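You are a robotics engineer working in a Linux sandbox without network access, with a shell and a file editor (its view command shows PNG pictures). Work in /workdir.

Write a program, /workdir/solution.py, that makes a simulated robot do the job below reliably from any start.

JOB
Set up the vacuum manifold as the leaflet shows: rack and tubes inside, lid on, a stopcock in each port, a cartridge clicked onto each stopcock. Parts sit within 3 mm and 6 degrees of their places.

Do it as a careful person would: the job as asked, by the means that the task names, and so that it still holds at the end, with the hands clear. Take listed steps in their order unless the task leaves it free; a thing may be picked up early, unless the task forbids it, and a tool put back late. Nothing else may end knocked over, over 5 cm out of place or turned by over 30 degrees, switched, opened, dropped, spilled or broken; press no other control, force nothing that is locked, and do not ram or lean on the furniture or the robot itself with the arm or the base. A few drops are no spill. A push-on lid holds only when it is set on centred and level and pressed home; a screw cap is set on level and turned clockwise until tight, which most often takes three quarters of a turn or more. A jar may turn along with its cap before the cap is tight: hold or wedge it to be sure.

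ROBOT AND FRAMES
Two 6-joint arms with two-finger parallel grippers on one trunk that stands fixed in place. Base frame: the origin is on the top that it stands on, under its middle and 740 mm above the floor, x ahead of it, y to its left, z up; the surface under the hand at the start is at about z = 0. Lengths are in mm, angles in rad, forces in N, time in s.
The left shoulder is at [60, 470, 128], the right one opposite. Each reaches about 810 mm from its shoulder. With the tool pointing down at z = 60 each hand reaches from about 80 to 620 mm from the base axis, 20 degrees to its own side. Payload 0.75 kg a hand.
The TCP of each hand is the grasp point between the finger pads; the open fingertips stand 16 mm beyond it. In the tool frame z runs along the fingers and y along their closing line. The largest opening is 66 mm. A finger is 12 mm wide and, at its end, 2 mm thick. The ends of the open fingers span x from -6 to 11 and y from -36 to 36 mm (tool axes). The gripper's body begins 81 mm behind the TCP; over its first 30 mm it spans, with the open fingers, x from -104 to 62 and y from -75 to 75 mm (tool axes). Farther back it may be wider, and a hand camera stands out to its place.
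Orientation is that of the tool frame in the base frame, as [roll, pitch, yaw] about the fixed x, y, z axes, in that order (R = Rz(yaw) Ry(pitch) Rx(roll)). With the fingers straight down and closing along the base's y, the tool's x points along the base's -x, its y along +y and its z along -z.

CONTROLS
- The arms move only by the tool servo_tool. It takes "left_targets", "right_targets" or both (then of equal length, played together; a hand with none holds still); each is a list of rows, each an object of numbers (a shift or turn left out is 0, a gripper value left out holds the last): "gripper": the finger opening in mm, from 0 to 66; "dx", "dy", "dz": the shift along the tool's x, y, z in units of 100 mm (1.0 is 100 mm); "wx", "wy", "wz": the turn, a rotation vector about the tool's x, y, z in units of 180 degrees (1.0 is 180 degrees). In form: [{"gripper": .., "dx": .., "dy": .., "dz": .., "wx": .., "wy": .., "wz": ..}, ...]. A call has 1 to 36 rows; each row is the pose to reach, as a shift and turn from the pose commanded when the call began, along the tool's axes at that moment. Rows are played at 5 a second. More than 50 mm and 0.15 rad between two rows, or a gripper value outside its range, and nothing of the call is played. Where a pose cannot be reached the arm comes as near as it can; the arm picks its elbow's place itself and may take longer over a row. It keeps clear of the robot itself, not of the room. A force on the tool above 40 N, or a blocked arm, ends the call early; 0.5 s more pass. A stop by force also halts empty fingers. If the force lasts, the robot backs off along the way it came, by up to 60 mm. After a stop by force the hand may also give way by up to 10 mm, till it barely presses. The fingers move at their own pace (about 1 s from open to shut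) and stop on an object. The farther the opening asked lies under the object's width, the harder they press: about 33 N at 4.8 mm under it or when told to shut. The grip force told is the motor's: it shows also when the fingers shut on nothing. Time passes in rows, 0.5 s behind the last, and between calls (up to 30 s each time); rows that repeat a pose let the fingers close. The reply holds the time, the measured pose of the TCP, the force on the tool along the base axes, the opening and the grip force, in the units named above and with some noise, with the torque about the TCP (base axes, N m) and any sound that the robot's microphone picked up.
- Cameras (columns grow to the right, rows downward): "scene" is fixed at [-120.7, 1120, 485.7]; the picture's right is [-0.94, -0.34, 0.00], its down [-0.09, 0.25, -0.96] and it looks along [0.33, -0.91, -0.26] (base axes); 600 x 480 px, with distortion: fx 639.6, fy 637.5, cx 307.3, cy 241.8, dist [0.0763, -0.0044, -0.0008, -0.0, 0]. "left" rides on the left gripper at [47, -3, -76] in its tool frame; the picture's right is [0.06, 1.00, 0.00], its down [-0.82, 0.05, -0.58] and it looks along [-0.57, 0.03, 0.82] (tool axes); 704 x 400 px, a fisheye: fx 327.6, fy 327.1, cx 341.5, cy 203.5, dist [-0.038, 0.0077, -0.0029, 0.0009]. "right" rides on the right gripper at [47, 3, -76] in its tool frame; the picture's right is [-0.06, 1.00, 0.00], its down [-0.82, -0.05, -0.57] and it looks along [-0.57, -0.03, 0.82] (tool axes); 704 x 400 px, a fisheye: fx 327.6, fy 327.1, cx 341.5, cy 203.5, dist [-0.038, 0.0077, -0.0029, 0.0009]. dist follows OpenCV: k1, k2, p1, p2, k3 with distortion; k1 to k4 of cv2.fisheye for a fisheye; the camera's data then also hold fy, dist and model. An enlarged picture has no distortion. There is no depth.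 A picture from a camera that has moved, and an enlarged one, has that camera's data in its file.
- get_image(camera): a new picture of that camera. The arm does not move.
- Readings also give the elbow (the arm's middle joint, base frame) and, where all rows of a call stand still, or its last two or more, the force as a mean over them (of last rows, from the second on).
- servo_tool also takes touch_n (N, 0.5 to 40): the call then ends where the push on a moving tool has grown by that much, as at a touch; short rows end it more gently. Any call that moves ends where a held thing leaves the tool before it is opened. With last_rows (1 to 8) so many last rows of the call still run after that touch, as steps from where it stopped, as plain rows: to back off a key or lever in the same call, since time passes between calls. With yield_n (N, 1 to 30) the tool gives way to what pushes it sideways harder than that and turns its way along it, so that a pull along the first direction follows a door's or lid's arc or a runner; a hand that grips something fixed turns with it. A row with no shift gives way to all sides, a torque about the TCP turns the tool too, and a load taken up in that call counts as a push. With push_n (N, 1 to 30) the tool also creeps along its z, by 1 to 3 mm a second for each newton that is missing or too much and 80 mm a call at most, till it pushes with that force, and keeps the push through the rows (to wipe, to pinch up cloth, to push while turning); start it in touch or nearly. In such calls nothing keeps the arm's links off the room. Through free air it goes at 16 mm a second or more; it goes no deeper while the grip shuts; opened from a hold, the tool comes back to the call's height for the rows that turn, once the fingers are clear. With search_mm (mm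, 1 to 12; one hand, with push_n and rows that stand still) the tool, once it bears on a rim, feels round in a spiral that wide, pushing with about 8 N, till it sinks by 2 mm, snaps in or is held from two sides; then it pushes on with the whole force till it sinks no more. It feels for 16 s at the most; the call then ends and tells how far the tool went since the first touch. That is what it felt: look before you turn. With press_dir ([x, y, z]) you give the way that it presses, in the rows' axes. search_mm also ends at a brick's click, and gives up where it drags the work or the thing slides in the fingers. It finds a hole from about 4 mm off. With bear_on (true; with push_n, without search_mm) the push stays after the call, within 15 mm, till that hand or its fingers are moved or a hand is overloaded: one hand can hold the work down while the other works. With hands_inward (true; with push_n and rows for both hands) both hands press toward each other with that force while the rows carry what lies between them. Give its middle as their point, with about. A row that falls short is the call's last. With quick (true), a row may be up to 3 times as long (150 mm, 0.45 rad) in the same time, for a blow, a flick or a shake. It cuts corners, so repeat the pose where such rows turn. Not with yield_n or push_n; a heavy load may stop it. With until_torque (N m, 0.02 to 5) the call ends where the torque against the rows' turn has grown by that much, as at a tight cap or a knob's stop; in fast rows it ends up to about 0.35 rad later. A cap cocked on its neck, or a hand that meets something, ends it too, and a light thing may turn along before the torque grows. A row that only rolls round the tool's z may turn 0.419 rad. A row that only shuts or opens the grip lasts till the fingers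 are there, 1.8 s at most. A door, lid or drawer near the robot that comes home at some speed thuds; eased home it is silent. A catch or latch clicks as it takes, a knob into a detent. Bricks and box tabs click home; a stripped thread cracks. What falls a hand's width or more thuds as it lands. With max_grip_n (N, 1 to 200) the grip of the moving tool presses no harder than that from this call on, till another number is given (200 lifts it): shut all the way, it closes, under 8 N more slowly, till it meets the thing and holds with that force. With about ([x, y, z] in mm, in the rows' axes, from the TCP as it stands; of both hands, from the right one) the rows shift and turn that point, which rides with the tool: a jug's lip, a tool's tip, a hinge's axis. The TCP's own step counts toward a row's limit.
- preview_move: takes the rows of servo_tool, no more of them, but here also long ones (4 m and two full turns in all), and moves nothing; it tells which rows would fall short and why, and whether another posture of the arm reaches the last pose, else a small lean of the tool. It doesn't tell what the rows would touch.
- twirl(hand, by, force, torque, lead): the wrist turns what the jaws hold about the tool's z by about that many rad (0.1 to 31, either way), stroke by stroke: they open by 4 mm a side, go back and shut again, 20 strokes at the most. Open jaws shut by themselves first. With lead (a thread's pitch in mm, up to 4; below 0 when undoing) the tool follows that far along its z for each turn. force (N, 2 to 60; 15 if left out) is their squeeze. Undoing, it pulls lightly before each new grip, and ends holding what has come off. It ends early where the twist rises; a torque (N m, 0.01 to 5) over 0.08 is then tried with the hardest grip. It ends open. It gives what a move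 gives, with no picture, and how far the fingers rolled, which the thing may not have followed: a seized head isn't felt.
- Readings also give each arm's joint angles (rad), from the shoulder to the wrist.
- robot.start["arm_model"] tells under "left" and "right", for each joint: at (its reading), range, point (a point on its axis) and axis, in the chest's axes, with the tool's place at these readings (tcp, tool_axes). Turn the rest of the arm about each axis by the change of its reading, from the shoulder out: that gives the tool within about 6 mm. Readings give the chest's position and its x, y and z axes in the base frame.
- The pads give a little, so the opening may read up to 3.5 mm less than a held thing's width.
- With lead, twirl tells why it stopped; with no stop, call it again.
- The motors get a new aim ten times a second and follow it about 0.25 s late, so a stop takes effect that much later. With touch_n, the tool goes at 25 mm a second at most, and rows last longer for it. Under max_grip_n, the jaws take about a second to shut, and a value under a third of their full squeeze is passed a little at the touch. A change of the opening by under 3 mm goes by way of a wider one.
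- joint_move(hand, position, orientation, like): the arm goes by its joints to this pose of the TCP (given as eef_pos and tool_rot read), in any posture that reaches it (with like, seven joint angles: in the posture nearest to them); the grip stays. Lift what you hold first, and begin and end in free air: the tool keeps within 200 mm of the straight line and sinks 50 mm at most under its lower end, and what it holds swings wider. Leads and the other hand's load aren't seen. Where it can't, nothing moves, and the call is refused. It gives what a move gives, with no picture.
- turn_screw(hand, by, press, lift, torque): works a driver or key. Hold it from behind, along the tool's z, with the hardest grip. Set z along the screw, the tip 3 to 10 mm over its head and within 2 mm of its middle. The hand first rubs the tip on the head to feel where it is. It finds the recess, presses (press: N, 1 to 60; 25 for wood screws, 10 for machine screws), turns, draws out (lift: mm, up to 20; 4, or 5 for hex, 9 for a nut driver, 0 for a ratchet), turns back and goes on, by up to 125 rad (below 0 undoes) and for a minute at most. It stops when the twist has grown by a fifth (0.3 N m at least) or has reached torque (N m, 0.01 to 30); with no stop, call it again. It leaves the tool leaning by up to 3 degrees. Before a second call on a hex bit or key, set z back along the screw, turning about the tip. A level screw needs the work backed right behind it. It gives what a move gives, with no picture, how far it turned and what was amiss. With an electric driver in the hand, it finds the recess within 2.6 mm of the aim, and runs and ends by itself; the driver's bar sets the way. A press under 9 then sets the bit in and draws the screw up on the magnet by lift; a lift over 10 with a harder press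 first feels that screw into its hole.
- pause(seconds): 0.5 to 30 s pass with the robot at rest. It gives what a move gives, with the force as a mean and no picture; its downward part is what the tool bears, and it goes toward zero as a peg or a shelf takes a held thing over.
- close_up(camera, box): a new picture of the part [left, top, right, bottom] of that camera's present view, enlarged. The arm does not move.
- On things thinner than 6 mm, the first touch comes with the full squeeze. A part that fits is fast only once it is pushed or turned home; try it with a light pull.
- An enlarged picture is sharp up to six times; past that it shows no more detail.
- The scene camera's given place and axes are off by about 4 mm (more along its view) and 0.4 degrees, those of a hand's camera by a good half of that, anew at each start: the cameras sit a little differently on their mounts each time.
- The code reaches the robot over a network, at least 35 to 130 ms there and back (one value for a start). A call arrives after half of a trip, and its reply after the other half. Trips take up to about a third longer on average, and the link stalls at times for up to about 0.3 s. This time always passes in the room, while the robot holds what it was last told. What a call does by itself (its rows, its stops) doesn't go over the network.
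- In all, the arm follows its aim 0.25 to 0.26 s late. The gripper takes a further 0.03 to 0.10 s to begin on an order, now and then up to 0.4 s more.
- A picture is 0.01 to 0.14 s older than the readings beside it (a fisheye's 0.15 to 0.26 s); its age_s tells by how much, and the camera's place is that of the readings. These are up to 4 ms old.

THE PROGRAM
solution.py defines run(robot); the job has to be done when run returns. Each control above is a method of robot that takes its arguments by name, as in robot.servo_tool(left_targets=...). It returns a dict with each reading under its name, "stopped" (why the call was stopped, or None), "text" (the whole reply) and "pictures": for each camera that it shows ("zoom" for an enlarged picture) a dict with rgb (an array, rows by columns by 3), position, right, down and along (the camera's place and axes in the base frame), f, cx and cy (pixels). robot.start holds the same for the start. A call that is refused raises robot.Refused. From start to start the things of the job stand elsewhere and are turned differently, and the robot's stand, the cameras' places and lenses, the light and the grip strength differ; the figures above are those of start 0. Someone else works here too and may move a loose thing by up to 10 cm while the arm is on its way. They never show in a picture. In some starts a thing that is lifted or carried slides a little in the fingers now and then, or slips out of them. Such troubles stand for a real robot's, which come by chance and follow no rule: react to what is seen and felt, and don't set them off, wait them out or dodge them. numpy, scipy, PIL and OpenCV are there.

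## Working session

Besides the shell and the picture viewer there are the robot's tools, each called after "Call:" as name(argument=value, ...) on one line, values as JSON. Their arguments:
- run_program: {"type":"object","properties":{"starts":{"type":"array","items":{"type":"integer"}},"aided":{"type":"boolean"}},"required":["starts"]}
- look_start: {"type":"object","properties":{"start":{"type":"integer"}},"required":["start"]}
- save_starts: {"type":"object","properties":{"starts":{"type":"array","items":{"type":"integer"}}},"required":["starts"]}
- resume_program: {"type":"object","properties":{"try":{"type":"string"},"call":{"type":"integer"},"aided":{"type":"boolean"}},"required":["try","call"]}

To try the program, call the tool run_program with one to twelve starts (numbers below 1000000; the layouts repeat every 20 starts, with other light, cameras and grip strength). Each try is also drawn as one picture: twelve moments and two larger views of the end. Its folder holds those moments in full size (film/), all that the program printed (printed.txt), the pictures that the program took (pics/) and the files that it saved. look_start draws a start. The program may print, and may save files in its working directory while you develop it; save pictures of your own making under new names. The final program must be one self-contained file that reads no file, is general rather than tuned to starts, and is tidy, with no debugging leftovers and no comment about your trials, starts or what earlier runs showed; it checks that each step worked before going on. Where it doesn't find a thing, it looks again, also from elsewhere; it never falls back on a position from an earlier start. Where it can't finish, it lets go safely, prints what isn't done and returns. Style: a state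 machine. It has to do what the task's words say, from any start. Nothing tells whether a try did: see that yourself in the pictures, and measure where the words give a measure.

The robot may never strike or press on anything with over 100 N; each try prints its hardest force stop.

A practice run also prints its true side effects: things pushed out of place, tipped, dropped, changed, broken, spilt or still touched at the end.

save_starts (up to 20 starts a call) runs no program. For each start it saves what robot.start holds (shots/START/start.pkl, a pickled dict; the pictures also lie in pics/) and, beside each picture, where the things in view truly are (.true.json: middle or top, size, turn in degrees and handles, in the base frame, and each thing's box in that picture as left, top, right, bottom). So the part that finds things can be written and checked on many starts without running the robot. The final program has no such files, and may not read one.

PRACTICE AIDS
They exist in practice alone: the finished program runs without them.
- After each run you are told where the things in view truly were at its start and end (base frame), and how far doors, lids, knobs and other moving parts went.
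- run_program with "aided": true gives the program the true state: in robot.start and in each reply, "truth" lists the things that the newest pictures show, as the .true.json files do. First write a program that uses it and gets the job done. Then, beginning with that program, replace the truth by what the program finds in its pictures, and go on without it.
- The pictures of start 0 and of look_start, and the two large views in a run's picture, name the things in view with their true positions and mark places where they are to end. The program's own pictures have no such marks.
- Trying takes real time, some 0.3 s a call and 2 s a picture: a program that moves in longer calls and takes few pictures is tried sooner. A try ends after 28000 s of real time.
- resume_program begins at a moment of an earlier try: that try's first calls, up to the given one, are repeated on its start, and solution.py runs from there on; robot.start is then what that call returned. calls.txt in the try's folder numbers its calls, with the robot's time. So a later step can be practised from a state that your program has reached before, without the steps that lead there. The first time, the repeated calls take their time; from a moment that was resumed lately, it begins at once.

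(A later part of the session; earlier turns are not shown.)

```bash
cd /workdir && cat src/e_arm.py src/f_world.py
```

```text
# ---------------------------------------------------------------- an arm with its camera

SLACK = np.array([4.5, 2.4, 2.8, 2.6, 1, 4.1]) / 1000  # friction: how far each joint trails its command, unloaded
SIGNS = {'left': (-1, 1, 1, -1, 1, -1), 'right': 1}  # of the joint readings
STIFFNESS = np.array([75, 240, 227, 50, 80, 30]) * 1000  # N mm / rad


def dense(side, path, shift, turn):
    """The joint path with its steps cut up so that none moves the tool by more than that."""
    out = [path[0]]
    for a, b in zip(path, path[1:]):
        T = frames(side, np.linspace(a, b, 9))[6]
        size = max(np.max(norm(between(A, B).reshape(2, 3)) / (shift, turn)) for A, B in zip(T, T[1:]))
        out += list(np.linspace(a, b, int(8.3 * size) + 2)[1:])
    return np.array(out)


def sag(side, q):
    """How far each joint's command has to lie off it to bear the arm's own weight."""
    F = frames(side, q)
    lumps = (F[2, :3, 3], 1, 2), (F[3, :3, 3], .8, 3), (place(F[6], (-10, 0, -120)), .9, 6)
    moment = sum(mass * np.cross(at - F[:6, :3, 3], Z) * (np.arange(6) < borne)[:, None] for at, mass, borne in lumps)
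    return np.einsum('nij,nj,ni->n', F[:6, :3, :3], AXES, moment) * (0, 2, 2, 11, 6.5, 0) * 1e-5


def camera_pose(data):
    T = pose(data['position'])
    u, _, v = np.linalg.svd(np.c_[data['right'], data['down'], data['along']])
    T[:3, :3] = u @ v
    return T


class Arm(Node):
    """Its numbers in the filter are the errors of the six joint readings."""

    def __init__(self, world, robot, side):
        super().__init__(world, None, np.zeros(6), np.diag((np.array([.7, .7, .7, 1.3, .7, 2.7]) * DEG) ** 2))
        self.robot, self.side, self.held = robot, side, None
        self.note(robot.start)
        self.optics = {key: robot.start['pictures'][side][key] for key in ('f', 'fy', 'cx', 'cy', 'dist')}
        self.extent = np.array(robot.start['pictures'][side]['rgb'].shape[1::-1])
        self.mount = inverse(frames(side, self.reading)[6]) @ camera_pose(robot.start['pictures'][side])
        self.lens = Node(world, self, self.mount, spread(2.5, .3))
        self.tips = Thing(world, 'fingertips', self, np.eye(4), spread(.3, .2))
        self.command, self.trim = self.reading + sag(side, self.reading), np.zeros(6)
        self.push = np.zeros(3)  # the force that the hand is to exert

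    @property
    def q(self):
        return self.reading + self.local

    @property
    def pose(self):
        return frames(self.side, self.q)[6]

    def slope(self):
        J = np.zeros((6, len(self.world.P)))
        J[:, self.rows] = jacobian(self.side, self.q)
        return J

    def correct(self, step):
        self.local = self.local + step

    def note(self, reply):
        T = frames(self.side, np.delete(reply[self.side + '_joint angles'], 2) * SIGNS[self.side])[6]
        T[:3, 3] = reply[self.side + '_eef_pos']
        self.reading = joints(self.side, T)
        self.gap, self.force = reply[self.side + '_finger_gap'], np.array(reply[self.side + '_contact_force'])
        self.text = reply['text']

    def wake(self):
        """Commands the pose that the arm is in, so that the command is known from here on."""
        T = frames(self.side, self.command)[6]
        angles = heading(T[2, [2, 1]]), -np.arcsin(T[2, 0]), heading(T[:2, 0])
        self.note(self.robot.joint_move(hand=self.side, position=T[:3, 3].tolist(), orientation=[float(a) for a in angles]))

    def play(self, commands, gap=None, pace=1., **options):
        """Runs through these joint commands; a stop is Trouble."""
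        commands = dense(self.side, [self.command, *commands], 45 * pace, .14 * pace)[1:]
        for chunk in np.array_split(commands, -(-len(commands) // 36)):
            poses = inverse(frames(self.side, self.command)[6]) @ frames(self.side, chunk)[6]
            steps = [between(np.eye(4), T) / np.repeat([100, np.pi], 3) for T in poses]
            rows = [dict(zip(('dx', 'dy', 'dz', 'wx', 'wy', 'wz'), step.tolist())) for step in steps]
            if gap is not None:
                rows[0]['gripper'] = float(gap)
            reply = self.robot.servo_tool(**{self.side + '_targets': rows}, **options)
            self.note(reply)
            self.command = self.reading if reply['stopped'] else chunk[-1]
            if reply['stopped']:
                raise Trouble(f"the {self.side} arm stopped: {reply['stopped']}")

    def grip(self, gap):
        self.play([self.command] * 2, gap)

    def lead(self, reading, way):
        """The command that brings the joints to this reading when they move that way."""
        droop = sag(self.side, reading) + self.push @ jacobian(self.side, reading)[:3] / STIFFNESS
        return reading + droop + self.trim + way * (SLACK + .5 * np.abs(droop))

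    def follow(self, path, learn=0., **options):
        """Takes the true joints along the path, and learns that share of how far they fall short."""
        path = np.array([self.q, *path]) - self.local
        self.blur(np.diag(np.abs(np.diff(path, axis=0)).sum(0) * 1e-3 ** 2))
        ways = np.clip(np.diff(path, axis=0) / 1e-4, -1, 1)
        commands = [self.lead(reading, way) for reading, way in zip(path[1:], ways)]
        self.play(commands + [commands[-1]] * 2 + [self.lead(path[-1], 0)], **options)
        self.trim = .98 * self.trim + learn * np.abs(ways[-1]) * np.clip(path[-1] - self.reading, -.004, .004)

    def glide(self, T, step=2., learn=.15, **options):
        """Takes the tool straight to that pose, step mm a row."""
        whole = between(self.pose, T)
        rows = int(max(norm(whole[:3]), 200 * norm(whole[3:]), 12) / step) + 1
        path = joints(self.side, nudged(self.pose, np.linspace(0, whole, rows + 1)[1:]))
        if not np.isfinite(path).all() or np.abs(np.diff(np.r_[[self.q], path], axis=0)).max() > .5:
            raise Trouble(f'the {self.side} arm cannot go straight there')
        self.follow(path, learn, **options)

    def press(self, force):
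        """Leans with this force on what the hand touches, lets up again, and tells whether that clicked."""
        extra = force @ jacobian(self.side, self.reading)[:3] / STIFFNESS
        self.play([self.command + share * extra for share in (.1, .2, .35, .5, .65, .8, 1, 1, 1)])
        clicked, rest = 'click' in self.text, self.lead(self.reading, 0)
        self.play([rest + .5 * extra, rest])
        return clicked

    def fisheye(self, points):
        """Where points in the camera's frame show in its whole picture."""
        angle = np.arctan2(norm(points[..., :2]), points[..., 2])
        angle = angle * np.polyval(np.r_[self.optics['dist'][::-1], 1], angle ** 2)
        return (unit(points[..., :2]) * angle[..., None] * (self.optics['f'], self.optics['fy'])
                + (self.optics['cx'], self.optics['cy']))

    def close_up(self, points, margin=0.):
        """A picture round these points of the room, with the fingers masked."""
        at = self.fisheye(carry(inverse(self.lens.pose), points))
        low, high = np.clip(at.min(0) - margin, 0, self.extent), np.clip(at.max(0) + margin, 0, self.extent)
        half = np.clip((high - low).max() / 2, 45, self.extent[1] / 2)
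        middle = np.clip((low + high) / 2, half, self.extent - half)
        box = [int(edge) for edge in np.r_[middle - half, middle + half]]
        return self.develop(self.robot.close_up(camera=self.side, box=box)['pictures']['zoom'])

    def develop(self, data):
        self.reading = joints(self.side, camera_pose(data) @ inverse(self.mount))
        picture = Picture(data, self)
        if self.gap > OPEN - 1.5 and self.tips.expected(self.lens)[1][0, 0] > .2 ** 2:
            self.world.track(picture, self.tips, False)
        picture.cover(jaws(self.gap), inverse(self.lens.local), 1 + 2 * np.sqrt(self.lens.expected(self)[1][0, 0]))
        return picture


# ---------------------------------------------------------------- what is where

BIG = ('tube tray', 'parts tray', 'rack', 'lid', 'tank', 'leaflet')
MARKS = {'stopcock': ('red', 45, ((0, 6, 18), (0, -10, 18))), 'cartridge': ('green', 170, ((0, 0, 60),))}  # mm2, places
ROUND = ('tube', 'cartridge')
ROUGH = {'tube tray': 4, 'parts tray': 3, 'leaflet': 12}  # how much less exact these models are
DOTS = np.array([(u + scale * x, v - .27 * scale * x, 0, red) for x in SLOTS for u, v, scale, red in (  # on the leaflet
    (54.5, 194, .335, 1), (-151, 79, .326, 1), (-48.5, 80, .262, 1), (-48.5, 92.5, .262, -1), (53, 109, .33, -1))])
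ON_TABLE = Block((-60, -590, -10), (730, 590, 100))
Hint = namedtuple('Hint', 'kind at eye')


def meet(eye, rays, height):
    """Where falling sight lines come to that height."""
    return eye + rays * ((height - eye[2]) / np.minimum(rays[..., 2], -.01))[..., None]


def resting(kind, n):
    """Random poses over the origin in which a small part stands or lies, on the table or on something low."""
    spin, yaw = RANDOM.uniform(-np.pi, np.pi, (2, n))
    tilt = np.where(RANDOM.random(n) < (.1 if kind in ROUND else .4), 0, RANDOM.normal(90, 11, n)) * DEG
    T = turned(Z, yaw) @ turned(Y, tilt) @ turned(Z, spin)
    corners = np.concatenate([solid.corners for solid in SHAPES[kind]])
    T[:, 2, 3] = RANDOM.choice([0, 0, 0, 4, 4, 11, 18, 32], n) - (T[:, 2, :3] @ corners.T).min(1)
    return T


def loosely(kind, T, shift, degrees):
    """The covariance of a step that takes a part at T about its middle; a round part's spin is left out."""
    moved = twice(T) @ lever(-bounds(kind).corners.mean(0))
    return moved @ spread(shift, (degrees, degrees, degrees * (kind not in ROUND))) @ moved.T


def resolution(thing, M):
    """The covariance of what one picture cannot tell about a pose in the camera's frame."""
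    size, distance, ray = thing.box.size, norm(M[:3, 3]), unit(M[:3, 3])
    R = spread(.08 + distance / 1800, 14 / size + distance / 5000)
    R[:3, :3] += np.outer(ray, ray) * (distance * (.1 / size + .002)) ** 2
    return R * ROUGH.get(thing.kind, 1) ** 2


class World:
    """The filter's covariance P, the things found so far, and hints: where colours suggest a small part."""

    def __init__(self):
        self.P, self.nodes, self.things, self.hints = np.zeros((0, 0)), [], [], []
        self.clutter = 300  # things not yet found may be as high as this

    def all(self, kind):
        return [thing for thing in self.things if thing.kind == kind]

    def the(self, kind):
        return next(iter(self.all(kind)), None)

    def add(self, kind, parent, local, doubt):
        self.things.append(Thing(self, kind, parent, local, doubt))
        return self.things[-1]

    def forget(self, thing):
        self.things.remove(thing)

    def hidden(self, eye, points, but=None):
        """Which of these points the known things hide from the eye."""
        out = first_hit(POLE, eye, points) < 1
        for thing in self.things:
            back = inverse(thing.pose)
            start, ends = place(back, eye), carry(back, points)
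            near = np.flatnonzero(thing.box.hit(start, ends - start, 0) < 1)
            if len(near) and thing is not but:
                out[near] |= first_hit(thing.solids, start, ends[near], -.2) < 1 - 1.5 / norm(ends[near] - start)
        return out

    def edges(self, picture, kind, but=None):
        """A function from a pose in the camera's frame to the edges that would show."""
        C = picture.arm.lens.pose

        def visible(M):
            found = outline(SHAPES[kind], inverse(M)[:3, 3], max(5 * norm(M[:3, 3]) / picture.f, .4))
            keep = found[0][:, 2] > -2 if kind == 'fingertips' else ~self.hidden(C[:3, 3], carry(C @ M, found[0]), but)
            return [column[keep] for column in found]
        return visible

    def share(self, picture, kind, M, but=None):
        """How much of the outline shows."""
        C, points = picture.arm.lens.pose, outline(SHAPES[kind], inverse(M)[:3, 3], bounds(kind).size / 20)[0]
        shows = picture.shows(picture.pixels(carry(M, points))) & (carry(M, points)[:, 2] > 20)
        return np.mean(shows & ~self.hidden(C[:3, 3], carry(C @ M, points), but)) if shows.any() else 0.

    def locate(self, picture, thing, extra=0):
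        """The best fit within what is known of the thing's pose, widened by extra."""
        M0, S = thing.expected(picture.arm.lens)
        S, edges, pixel = S + extra, self.edges(picture, thing.kind, thing), norm(M0[:3, 3]) / picture.f
        doubt = np.sqrt(np.trace(S[:2, :2]) + np.trace(S[3:, 3:]) * (thing.box.size / 4) ** 2)
        S = S + resolution(thing, M0)
        fit = Fit(picture, edges, M0, M0, S, (int(np.clip(2 * doubt / pixel, 5, 14)), 5, 3))
        if doubt > 3 * pixel and fit.matched < .8:
            blurs = np.geomspace(np.clip(doubt / 2, 2 * pixel, thing.box.size / 10), max(1.5 * pixel, .4), 4)
            start = picture.sift(thing.kind, nudged(M0, scatter(S, 400)), S / 4, blurs)[0]
            fit = max(fit, Fit(picture, edges, start, M0, S, (7, 4, 3)), key=lambda f: f.merit)
        return fit

    def track(self, picture, thing, loose=True):
        """Refits a known thing, allowing a loose one to have shifted. True: seen, False: gone, None: out of sight."""
        lens = picture.arm.lens
        if self.share(picture, thing.kind, thing.seen_from(lens)[0], thing) < (.01 if thing.kind in BIG else .25):
            return None
        for extra in (0 * np.eye(6), spread(3, 400 / thing.box.size))[:1 + loose]:
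            fit = self.locate(picture, thing, extra)
            if fit.count < 25:
                return None
            if fit.sound():
                thing.blur(extra)
                thing.observe(lens, fit.M, fit.H, fit.pull, resolution(thing, fit.M))
                return True
        return False

    def update(self, picture, kinds=None):
        """Refits the things in the picture, the best known first, and spots new ones; returns those seen."""
        seen = []
        for thing in sorted(self.things, key=lambda thing: (thing.parent is not picture.arm, -thing.box.size)):
            if kinds is None or thing.kind in kinds:
                found = self.track(picture, thing)
                if found:
                    seen.append(thing)
                thing.misses = 0 if found else thing.misses + (found is False)
        return seen + self.spot(picture)

    def propose(self, picture, kind, poses, doubt, blurs):
        """The best fit that a search among these poses in the room leads to, either way round."""
        C, S = picture.arm.lens.expected(None)
        best = picture.sift(kind, inverse(C) @ poses, twice(C).T @ doubt @ twice(C), blurs)[0]
        moved = lever((C @ best)[:3, 3] - C[:3, 3])
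        S = twice(C).T @ (4 * doubt + moved @ S @ moved.T) @ twice(C)
        fits = [Fit(picture, self.edges(picture, kind), M, M, S, (8, 5, 3)) for M in (best, best @ turned(Z, np.pi))]
        return max(fits, key=lambda fit: fit.merit)

    def discover(self, picture):
        """Searches the picture for the big things that are still missing; they stand upright."""
        for kind in BIG[:-1]:
            if self.the(kind):
                continue
            C, free = picture.arm.lens.pose, picture.free.copy()
            for thing in self.things:
                if 'tray' in thing.kind and kind not in ('rack', 'lid'):
                    picture.cover(thing.solids[:1], inverse(C) @ thing.pose, 1)
            pixels = RANDOM.uniform(0, free.shape[::-1], (16000, 2))
            places = meet(C[:3, 3], picture.rays(pixels[picture.shows(pixels)]) @ C[:3, :3].T, 0)
            places = places[ON_TABLE.distance(places) < 0]
            if len(places) > 500:
                poses = pose(places, np.outer(RANDOM.uniform(-np.pi, np.pi, len(places)), Z))
                fit = self.propose(picture, kind, poses, spread((10, 10, 5), (1.5, 1.5, 6)), (12, 12, 8, 5, 3, 2))
                if 'tray' in kind:
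                    other = 'tube tray' if kind == 'parts tray' else 'parts tray'
                    rival = self.propose(picture, other, np.array([C @ fit.M]), spread(2, .3), (2, 2))
                    kind, fit = max((kind, fit), (other, rival), key=lambda pair: pair[1].merit)
                if fit.sound() and self.share(picture, kind, fit.M) > .65 and not self.the(kind):
                    self.adopt(picture, kind, fit)
            picture.free = free
        if not self.the('leaflet'):
            self.find_leaflet(picture)

    def find_leaflet(self, picture):
        """Its edges are faint, but its drawings show rows of red handles and green bands."""
        C, dots = picture.arm.lens.pose, carry(LEAN, DOTS[:, :3])
        tint = picture.levels[0] / (picture.levels[0][..., :1] + 15)
        tint = (cv2.GaussianBlur(tint, (0, 0), 1) - cv2.GaussianBlur(tint, (0, 0), 7)) * picture.free[..., None]
        peaks = np.argwhere((tint == cv2.dilate(tint, np.ones((5, 5))))[..., 1] & (tint[..., 1] > .06))
        rays = picture.rays(peaks[np.argsort(-tint[(*peaks.T, 1)])[:80], ::-1]) @ C[:3, :3].T
        turns = turned(Z, np.arange(0, 360, 4) * DEG)
        poses = np.concatenate([pose(meet(C[:3, 3], rays, dot[2]))[:, None] @ turns @ pose(-dot) for dot in dots[10:13]])
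        poses = poses[ON_TABLE.distance(poses[:, 0, :3, 3]) < 30].reshape(-1, 4, 4)
        if not len(poses):
            return
        for reach in (6, 4, 2, 1, 0):
            at = picture.pixels(carry(inverse(C) @ poses, dots))
            score = (np.tanh(sample(tint, at)[..., 1] * DOTS[:, 3] / .06) * picture.shows(at)).sum(1)
            best = poses[np.argsort(-score)[:20]]
            steps = scatter(spread(reach, (reach / 5, reach / 5, reach / 3)), (60, len(best)))
            poses = np.r_[best, nudged(best, steps).reshape(-1, 4, 4)]
        if score.max() > max(19, .8 * picture.shows(at[score.argmax()]).sum()):
            M = inverse(C) @ best[0]
            S = twice(C).T @ loosely('leaflet', best[0], 6, 2) @ twice(C)
            self.adopt(picture, 'leaflet', Fit(picture, self.edges(picture, 'leaflet'), M, M, S, (8, 5, 3)))

    def adopt(self, picture, kind, fit):
        """Adds a big thing, on the table or on the tray under it."""
        lens = picture.arm.lens
        W = lens.pose @ fit.M
        raised = kind in ('rack', 'lid')
        level = pose((*W[:2, 3], 2 * raised), heading(W[:3, 0]) * Z)
        thing = self.add(kind, None, level, spread((30, 30, .2 + 2 * raised), (.05 + .5 * raised,) * 2 + (20,)))
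        thing.observe(lens, fit.M, fit.H, fit.pull, resolution(thing, fit.M))
        if kind == 'tube tray':
            for x, y in grid(BARS, (-62, 0, 62)):
                self.add('tube', thing, pose((x, y, 4)), spread((1, 1, .5), (1, 1, 0)))

    def explains(self, eye, ray, kind):
        """Whether a patch of that kind's colour on this sight line may be on a known thing."""
        for thing in self.things:
            back = inverse(thing.pose)
            if thing.kind == kind and (thing.parent or not thing.misses):
                if norm(np.cross(carry(thing.pose, MARKS[kind][2]) - eye, ray)).min() < 8 + norm(thing.middle - eye) / 60:
                    return True
            elif thing.kind == 'leaflet' or thing.kind == 'tank':
                solid = thing.solids[0 if thing.kind == 'leaflet' else -2]
                if np.isfinite(solid.hit(place(back, eye), ray[None] @ back[:3, :3].T, -2)):
                    return True
        return False

    def spot(self, picture):
        """Makes small parts of the unexplained coloured patches that show sharply enough, and hints of the rest."""
        lens, found = picture.arm.lens, []
        eye, back = lens.pose[:3, 3], inverse(lens.pose)
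        self.hints = [hint for hint in self.hints
                      if not picture.shows(picture.pixels(place(back, hint.at))) or self.hidden(eye, hint.at[None])[0]]
        for kind, (paint, area, marks) in MARKS.items():
            for ray, size in sorted(picture.blobs(paint), key=lambda blob: -blob[1])[:40]:
                ray = back[:3, :3].T @ ray
                at = meet(eye, ray, np.array([15, 45]))
                at = at[int(self.hidden(eye, at[:1])[0])]
                if ON_TABLE.distance(at[None]) > 0 or not .15 < size * norm(at - eye) ** 2 / area < 4 or self.explains(eye, ray, kind):
                    continue
                if norm(at - eye) / picture.f < .42 and self.identify(picture, kind, ray):
                    found.append(self.things[-1])
                elif all(hint.kind != kind or norm(hint.at - at) > 15 for hint in self.hints):
                    self.hints.append(Hint(kind, at, eye))
        self.hints = [hint for hint in self.hints if not self.explains(hint.eye, unit(hint.at - hint.eye), hint.kind)]
        return found

    def identify(self, picture, kind, ray):
        """Adds the small part whose coloured mark lies on this sight line, if its shape fits there."""
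        lens, marks = picture.arm.lens, MARKS[kind][2]
        poses = resting(kind, 4000)
        at = carry(poses, marks)[np.arange(4000), np.arange(4000) % len(marks)]
        poses[:, :3, 3] += meet(lens.pose[:3, 3], ray, at[:, 2]) - at
        poses = picture.sift(kind, inverse(lens.pose) @ poses, spread((1.2, 1.2, 5), 6), (2, 2, 1.4, 1, .7), marks[0], .05)[:30]
        fits = []
        for flip in pose(marks[0]) @ turned(Y, [0, np.pi]) @ pose(np.negative(marks[0])):
            M = picture.sift(kind, poses @ flip, spread((.3, .3, 3), 3), (.8, .8, .6, .45), marks[0])[0]
            fits.append(Fit(picture, self.edges(picture, kind), M, M, loosely(kind, M, 5, 8), (7, 4, 3)))
        fit = max(fits, key=lambda fit: fit.merit)
        W = lens.pose @ fit.M
        if not fit.sound() or self.share(picture, kind, fit.M) < .6:
            return False
        for old in self.all(kind):
            if norm(old.middle - place(W, old.box.corners.mean(0))) < (25 if old.misses else 7):
                self.forget(old)
        thing = self.add(kind, None, W, loosely(kind, W, 30, 30))
        thing.observe(lens, fit.M, fit.H, fit.pull, resolution(thing, fit.M))
        return True
```

```bash
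cd /workdir && cat src/g_plan.py src/h_eye.py src/i_grasp.py
```

```text
# ---------------------------------------------------------------- keeping clear

ROOM = [Block((-900, -900, -99), (999, 999, 0)), Block((-900, -900, 0), (999, -598, 2000)),
        Block((738, -900, 0), (999, 999, 2000)), *POLE,
        *(solid for x, y, _ in SHOULDERS.values() for solid in (
            post(112, 0, 22, at=(x, y)), post(72, 0, 170, at=(x, y)), slab(70, 60, 0, 80, at=(x - 120, y))))]
ELSEWHERE = {'left': Block((-900, -900, 0), (999, -330, 2000)), 'right': Block((-900, 330, 0), (999, 999, 2000))}
LIMBS = ((1, Rod((0, 0, 0), (0, 0, 300), 30)), (2, Rod((0, 0, 0), (0, 0, 270), 20)))
BALLS = np.array([  # frame, x, y, z, radius
    *((6, 0, y, -85, 29) for y in (-54, -18, 18, 54)), (6, 47, 0, -78, 21), (6, -88, 0, -122, 29), (6, -55, 0, -125, 29),
    (6, 0, 0, -130, 40), (6, 0, 0, -165, 38), (6, 0, 0, -200, 38), *((2, 0, 0, z, 34) for z in range(50, 300, 50)),
    (2, 0, 0, 0, 55), *((1, 0, 0, z, 32) for z in (150, 200, 250, 300))], float)


def finger_balls(gap):
    back = np.array([1, 4, 8, 13, 20, 30, 42, 58])
    return np.array([(6, 3.45 - .1 * d + across * (5 + .3 * d - r), side * (gap / 2 + .07 * d + r), 16 - d, r)
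                     for d, r in zip(back, .8 + .2 * back) for across in (-1, 0, 1) for side in (-1, 1)])


def clearance(arm, q, gap, skip=(), load=None):
    """For each set of joint angles: the room round the arm and its load (30 at most), and their lowest height."""
    balls = np.r_[BALLS, finger_balls(gap)]
    if load:
        low, high = load.box.corners[[0, -1]]
        lattice = grid(*(np.linspace(a, b, int((b - a) / 25) + 2) for a, b in zip(low, high)))
        balls = np.r_[balls, [(6, *point, 0) for point in carry(load.local, lattice)]]
    F = frames(arm.side, q)
    points = np.concatenate([carry(F[i], balls[balls[:, 0] == i, 1:4]) for i in (6, 2, 1)], 1)
    radii = np.concatenate([balls[balls[:, 0] == i, 4] for i in (6, 2, 1)])
    lowest = (points[..., 2] - radii)[:, :-4].min(1)
    room = np.full(points.shape[:2], 30.)
    for i, limb in LIMBS:
        hand = carry(inverse(F[i]), points[:, :7]).reshape(-1, 3)
        room[:, :7] = np.minimum(room[:, :7], limb.distance(hand).reshape(-1, 7) - radii[:7] + 12)
    points, radii, room = points.reshape(-1, 3), np.tile(radii, len(q)), room.ravel()
    groups = [(np.eye(4), solid, [solid]) for solid in ROOM + [ELSEWHERE[arm.side]]]
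    groups += [(thing.pose, thing.box, thing.solids) for thing in arm.world.things
               if thing not in skip and not isinstance(thing.parent, Arm)]
    reach = np.ascontiguousarray(np.r_[points.T - radii, -points.T - radii])
    for T, box, solids in groups:
        corners = carry(T, box.corners)
        near = np.flatnonzero((reach < np.r_[corners.max(0), -corners.min(0)][:, None] + 30).all(0))
        local = carry(inverse(T), points[near])
        for solid in solids if len(near) else ():
            if not (isinstance(solid, Rod) and solid.length < .1):
                room[near] = np.minimum(room[near], solid.distance(local) - radii[near])
    return np.c_[room.reshape(len(q), -1).min(1), lowest]


def route(arm, goal, gap):
    """A clear joint path to the goal, by way of places above or behind its ends."""
    def ways_out(q):
        T = frames(arm.side, q)[6]
        shifts = [up * Z - back * T[:3, 2] for up, back in ((50, 0), (120, 0), (200, 0), (0, 70), (90, 60), (0, 150))]
        out = joints(arm.side, pose(shifts) @ T)
        raised = [np.r_[q[0], lean, elbow, q[3:]] for lean, elbow in ((-.3, 1.5), (-.1, .9), (q[1] - .4, q[2]))]
        return [q, *out[within(out)], *(r for r in raised if within(r))]

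    ends = np.array([arm.q, goal])
    tips, rooms = frames(arm.side, ends)[6, :, :3, 3], clearance(arm, ends, gap, load=arm.held)
    starts, finishes = ways_out(ends[0]), ways_out(ends[1])
    stops = starts + finishes

    @lru_cache(None)
    def clear(i, j):
        q = dense(arm.side, [stops[i], stops[j]], 12, .1)
        away = norm(frames(arm.side, q)[6, :, None, :3, 3] - tips)
        wanted = np.minimum((rooms - 1 + away[..., None] * (.08, .35)).min(1), (18, arm.world.clutter))
        return (clearance(arm, q, gap, load=arm.held) > wanted).all()

    def length(way):
        return sum(norm((stops[i] - stops[j]) * (2, 2, 2, 1, 1, .5)) + .1 * (i != j) for i, j in zip(way, way[1:]))

    last = len(starts)
    for way in sorted(((0, i, j, last) for i in range(last) for j in range(last, len(stops))), key=length):
        if all(i == j or clear(i, j) for i, j in (way[:2], way[2:], way[1:3])):
            return [stops[j] for i, j in zip(way, way[1:]) if i != j]
    return None


def viewpoints(arm, targets, distance, yaws, tilts, aside):
    """Joint angles at which the camera has the targets that far away, and that far aside of the tool's z."""
    T = pointing(yaws, tilts)
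    T[:, :3, 3] = targets - place(T, arm.mount[:3, 3] + distance * np.array([-np.sin(aside), 0, np.cos(aside)]))
    q = joints(arm.side, T)
    q = q[within(q)]
    return q[(clearance(arm, q, OPEN, load=arm.held) > (20, arm.world.clutter)).all(1)] if len(q) else q


# ---------------------------------------------------------------- going about and looking

class Hands:
    """Both arms, of which one works at a time."""

    def __init__(self, robot):
        self.world = World()
        self.arms = [Arm(self.world, robot, side) for side in SHOULDERS]
        self.examined = []
        self.cells = grid(np.arange(0, 730, 35), np.arange(-570, 500, 35), [15])
        self.unseen = np.exp(-((self.cells[:, 0] - 330) / 500) ** 2 - ((self.cells[:, 1] + 50) / 600) ** 2)

    def park(self, arm):
        q = joints(arm.side, pose((300, SHOULDERS[arm.side][1], 330)) @ pointing(0, 0))
        if norm(arm.q - q) > .1:
            self.go(arm, q, False)

    def go(self, arm, q, alone=True):
        if alone:
            self.park(next(other for other in self.arms if other is not arm))
        path = route(arm, q, arm.gap)
        if path is None:
            raise Trouble(f'no clear way for the {arm.side} arm')
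        arm.follow(path)

    def sight(self, arm, q, points, near=560):
        """How well each point would show from these joint angles, from 0 to 1; it should be that near."""
        T = frames(arm.side, q)[6]
        C = T @ arm.lens.local
        seen = carry(inverse(C), points)
        shows = (np.abs(arm.fisheye(seen) - arm.extent / 2).max(1) < arm.extent[1] / 2 - 15) & (seen[:, 2] > 60)
        shows &= first_hit(jaws(arm.gap), arm.lens.local[:3, 3], carry(inverse(T), points), -4) > 1
        shows[shows] = ~self.world.hidden(C[:3, 3], points[shows])
        return shows * np.clip(1.3 * unit(C[:3, 3] - points)[:, 2], 0, 1) * np.minimum(near / norm(seen), 1) ** 2

    def visit(self, targets, distance, worth, tilts=(-55, 35)):
        """Goes to the view of one of the targets that is worth most for the way to it."""
        options = []
        for arm in self.arms:
            q = viewpoints(arm, targets[RANDOM.integers(len(targets), size=500)], distance,
                           RANDOM.uniform(-np.pi, np.pi, 500), RANDOM.uniform(*tilts, 500) * DEG, 22 * DEG)
            options += [(worth(arm, q) / (8 + norm(q - arm.q)), arm, q) for q in q[:30]]
        for _, arm, q in sorted(options, key=lambda option: -option[0])[:8]:
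            if route(arm, q, arm.gap) is not None:
                self.go(arm, q)
                return arm
        raise Trouble('no view can be reached')

    def survey(self):
        """Looks from high up at what has been seen least."""
        targets = self.cells[RANDOM.choice(len(self.cells), 100, p=self.unseen / self.unseen.sum())]
        arm = self.visit(targets, 520, lambda arm, q: self.unseen @ self.sight(arm, q, self.cells))
        self.unseen *= 1 - .8 * self.sight(arm, arm.q, self.cells)
        picture = arm.close_up([place(arm.lens.pose, Z)], 200)
        self.world.update(picture, BIG)
        self.world.discover(picture)

    def examine(self, hint):
        """Goes near a hint and enlarges it, and the others that show well from there."""
        world = self.world
        self.examined.append(hint.at)
        points = np.array([hint.at] + [other.at for other in world.hints])
        arm = self.visit(points[:1], 280, lambda arm, q: (lambda s: s[0] * (3 + s.sum()))(self.sight(arm, q, points, 300)))
        for other in [hint] + world.hints:
            if any(other is left for left in world.hints) and self.sight(arm, arm.q, other.at[None], 300)[0] > .45:
                world.update(arm.close_up([other.at], 75))


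# ---------------------------------------------------------------- grasps and seats

Move = namedtuple('Move', 'cost arm part grip width opening seat goal')
SEATS = {  # in the leaflet's order: the owner, the places on it, how deep the part goes in
    'rack': ('tank', [(0, 0, 14.5)], 106.5),
    'tube': ('rack', [(x, 0, 4) for x in SLOTS], 51),
    'lid': ('tank', [(0, 0, 114)], 7),
    'stopcock': ('lid', [(x, 0, 18.8) for x in SLOTS], 11),
    'cartridge': ('stopcock', [(0, 0, 30.9)], 6)}
STATIONS = {  # where a part can stand to be gripped anew
    'tube': ('tube tray', [(x, y, 4) for x in BARS for y in (-62, 0, 62)], 31),
    'stopcock': ('parts tray', [(BARS[0], y, 7) for y in range(-95, 96, 38)], 11),
    'cartridge': ('parts tray', [(BARS[1], y, 4) for y in range(-95, 96, 38)], 28)}
ALL_ROUND = range(0, 360, 10)
GRIPS = {  # width, headings, cost; the gripped point's height and how far the fingertips reach past it; tilts
    'rack': [(13.6, (0, 180), 0, [(84, 9)], (0, 15, 28, 40)), (15.6, (90, 270), 1, [(84, 9)], (0, 15, 28, 40))],
    'lid': [(32, (0, 180), 0, [(30, 9), (32, 6)], (0, 15, 28, 40)), (16, (90, 270), 2, [(37, 4)], (0, 15))],
    'tube': [(16, ALL_ROUND, 0, [(80, 9), (80, 3)], (0, 15, 30, 45, 60))],
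    'stopcock': [(12.4, ALL_ROUND, 0, [(29, 11), (32, 5.5), (31, 3), (31, 1.5)], (0, 15, 30, 45, 60, 75))],
    'cartridge': [(15.6, ALL_ROUND, 0, [(48, 9), (48, 5.5), (48, 3), (36, 9)], (35, 45, 55, 65, 78))]}
BACK, HOVER = 70, 25  # how far from the grasp, and how far over the seat's mouth, the hand first looks


class Seat:
    """A place for a part on its owner; a final one is where the leaflet shows it."""

    def __init__(self, owner, local, depth, final):
        self.owner, self.local, self.depth, self.final = owner, local, depth, final

    @property
    def pose(self):
        return self.owner.pose @ self.local


def grips(kind, W, width, headings, spots, tilts):
    """Tool poses in the part's frame, by sort and heading, with their costs; W is the part's pose."""
    sorts = np.array([(height, reach, tilt * DEG) for height, reach in spots for tilt in np.union1d(tilts, np.negative(tilts))])
    height, reach, tilt = sorts.T[..., None]
    level = heading(W[2]) if W[2, 2] < .9 else 0  # on a lying part the fingers close level
    G = (pose(height[..., None] * Z) @ pointing(level + np.array(headings) * DEG, tilt)
         @ pose((reach[..., None] - 16) * Z - 3 * X))
    corners = carry(inverse(G), np.concatenate([solid.corners for solid in SHAPES[kind]])).reshape(-1, 3)
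    swept = fingers(width + .6, 64, (-27, 0, 23, 36), (-3, 0, 10, 12))
    touch = np.min([finger.distance(corners - 1.5 * Z) for finger in swept], 0).reshape(*G.shape[:2], -1).min(2) < 0
    return G, np.where(touch, np.inf, 8 / (reach + 1) + tilt ** 2)


def strain(arm, T, rise, gap, part, cost):
    """Adds to the cost how awkward each tool pose is; the arm has to reach it, above it and behind it."""
    q = joints(arm.side, T)
    ok = np.isfinite(cost) & within(q) & within(joints(arm.side, pose(rise * Z) @ T)) & within(joints(arm.side, T @ pose(-45 * Z)))
    out = np.full(cost.shape, np.inf)
    if ok.any():
        room = clearance(arm, q[ok], gap, (part,))[:, 0]
        margin = np.minimum(q[ok] - LOWEST, HIGHEST - q[ok])
        out[ok] = (cost[ok] + np.where(room > .6, 6 / np.clip(room, .6, 8), np.inf)
                   + 4 * np.maximum(.35 - margin, 0).sum(1))
    return out


def passable(arm, T, shift, gap, part):
    """Whether the tool can go straight from T by that shift."""
    q = joints(arm.side, pose(np.linspace(0, shift, 9)) @ T)
    return within(q).all() and np.abs(np.diff(q, axis=0)).max() < .4 and clearance(arm, q, gap, (part,))[:, 0].min() > .3


def placings(arm, part, G, width, seat, cost):
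    """The tool poses at the seat for these grips, with their costs; a slanting view shows both tip and seat."""
    T = seat.pose @ G
    sight = unit(place(T, 16 * Z) - place(T, arm.mount[:3, 3]))
    return T, strain(arm, T, seat.depth + HOVER, width + 6, part, cost + 6 * (norm(sight[..., :2]) - .5) ** 2)


def insertable(arm, T, width, part, seat):
    return passable(arm, T, (seat.depth + HOVER) * Z, width, part) and passable(arm, T, -45 * T[:3, 2], width + 6, part)


def spins(part, seat):
    """Whether the part may sit there at any heading that its grips allow."""
    return not (seat.final and part.kind == 'stopcock')


def lift_of(part):
    return max(part.seat.depth + 12 if part.seat else 0, 45)


def plan(arm, part, W, seats, spare):
    """The best move of the part from pose W to the first of these seats that this arm can take it to.

    The fingers open spare mm wider than the part.
    """
    options = []
    for width, headings, extra, spots, tilts in GRIPS[part.kind]:
        G, cost = grips(part.kind, W, width, headings, spots, tilts)
        slant = np.abs((W @ G)[..., 2, 1]) * (W[2, 2] < .9)
        pick = strain(arm, W @ G, lift_of(part), width + spare, part, np.where(slant < .4, cost + extra + 8 * slant, np.inf))
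        options.append((width, G, pick))
    for seat in seats:
        moves = []
        for width, G, pick in options:
            free, usable = spins(part, seat), np.isfinite(pick)
            T, put = placings(arm, part, G, width, seat, np.where(usable | (free & usable.any(1)[:, None]), 0, np.inf))
            for _ in range(25):
                total = pick + (put.min(1, keepdims=True) if free else put)
                i, j = np.unravel_index(total.argmin(), total.shape)
                k, start = put[i].argmin() if free else j, W @ G[i, j]
                if not np.isfinite(total[i, j]):
                    break
                if not (passable(arm, start, -BACK * start[:3, 2], width + spare, part)
                        and passable(arm, start, lift_of(part) * Z, width, part)):
                    pick[i, j] = np.inf
                elif not insertable(arm, T[i, k], width, part, seat):
                    put[i, k] = np.inf
                else:
                    goal = seat.local @ G[i, k] @ inverse(G[i, j])
                    moves.append(Move(total[i, j], arm, part, G[i, j], width, width + spare, seat, goal))
                    break
        if moves:
            return min(moves, key=lambda move: move.cost)
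    return None


def replan(move, seats):
    """The move as it can be finished with the part as it now sits in the fingers, or None."""
    arm, part = move.arm, move.part
    for seat in seats:
        turns = [0] if not spins(part, seat) else (0, 180) if part.kind in BIG else ALL_ROUND
        G = turned(Z, np.array(turns) * DEG) @ inverse(part.local)
        T, cost = placings(arm, part, G, move.width, seat, .3 * norm(joints(arm.side, seat.pose @ G) - arm.q))
        for k in np.argsort(cost)[:12]:
            if np.isfinite(cost[k]) and insertable(arm, T[k], move.width, part, seat):
                return move._replace(seat=seat, goal=seat.local @ G[k] @ part.local)
    return None
```

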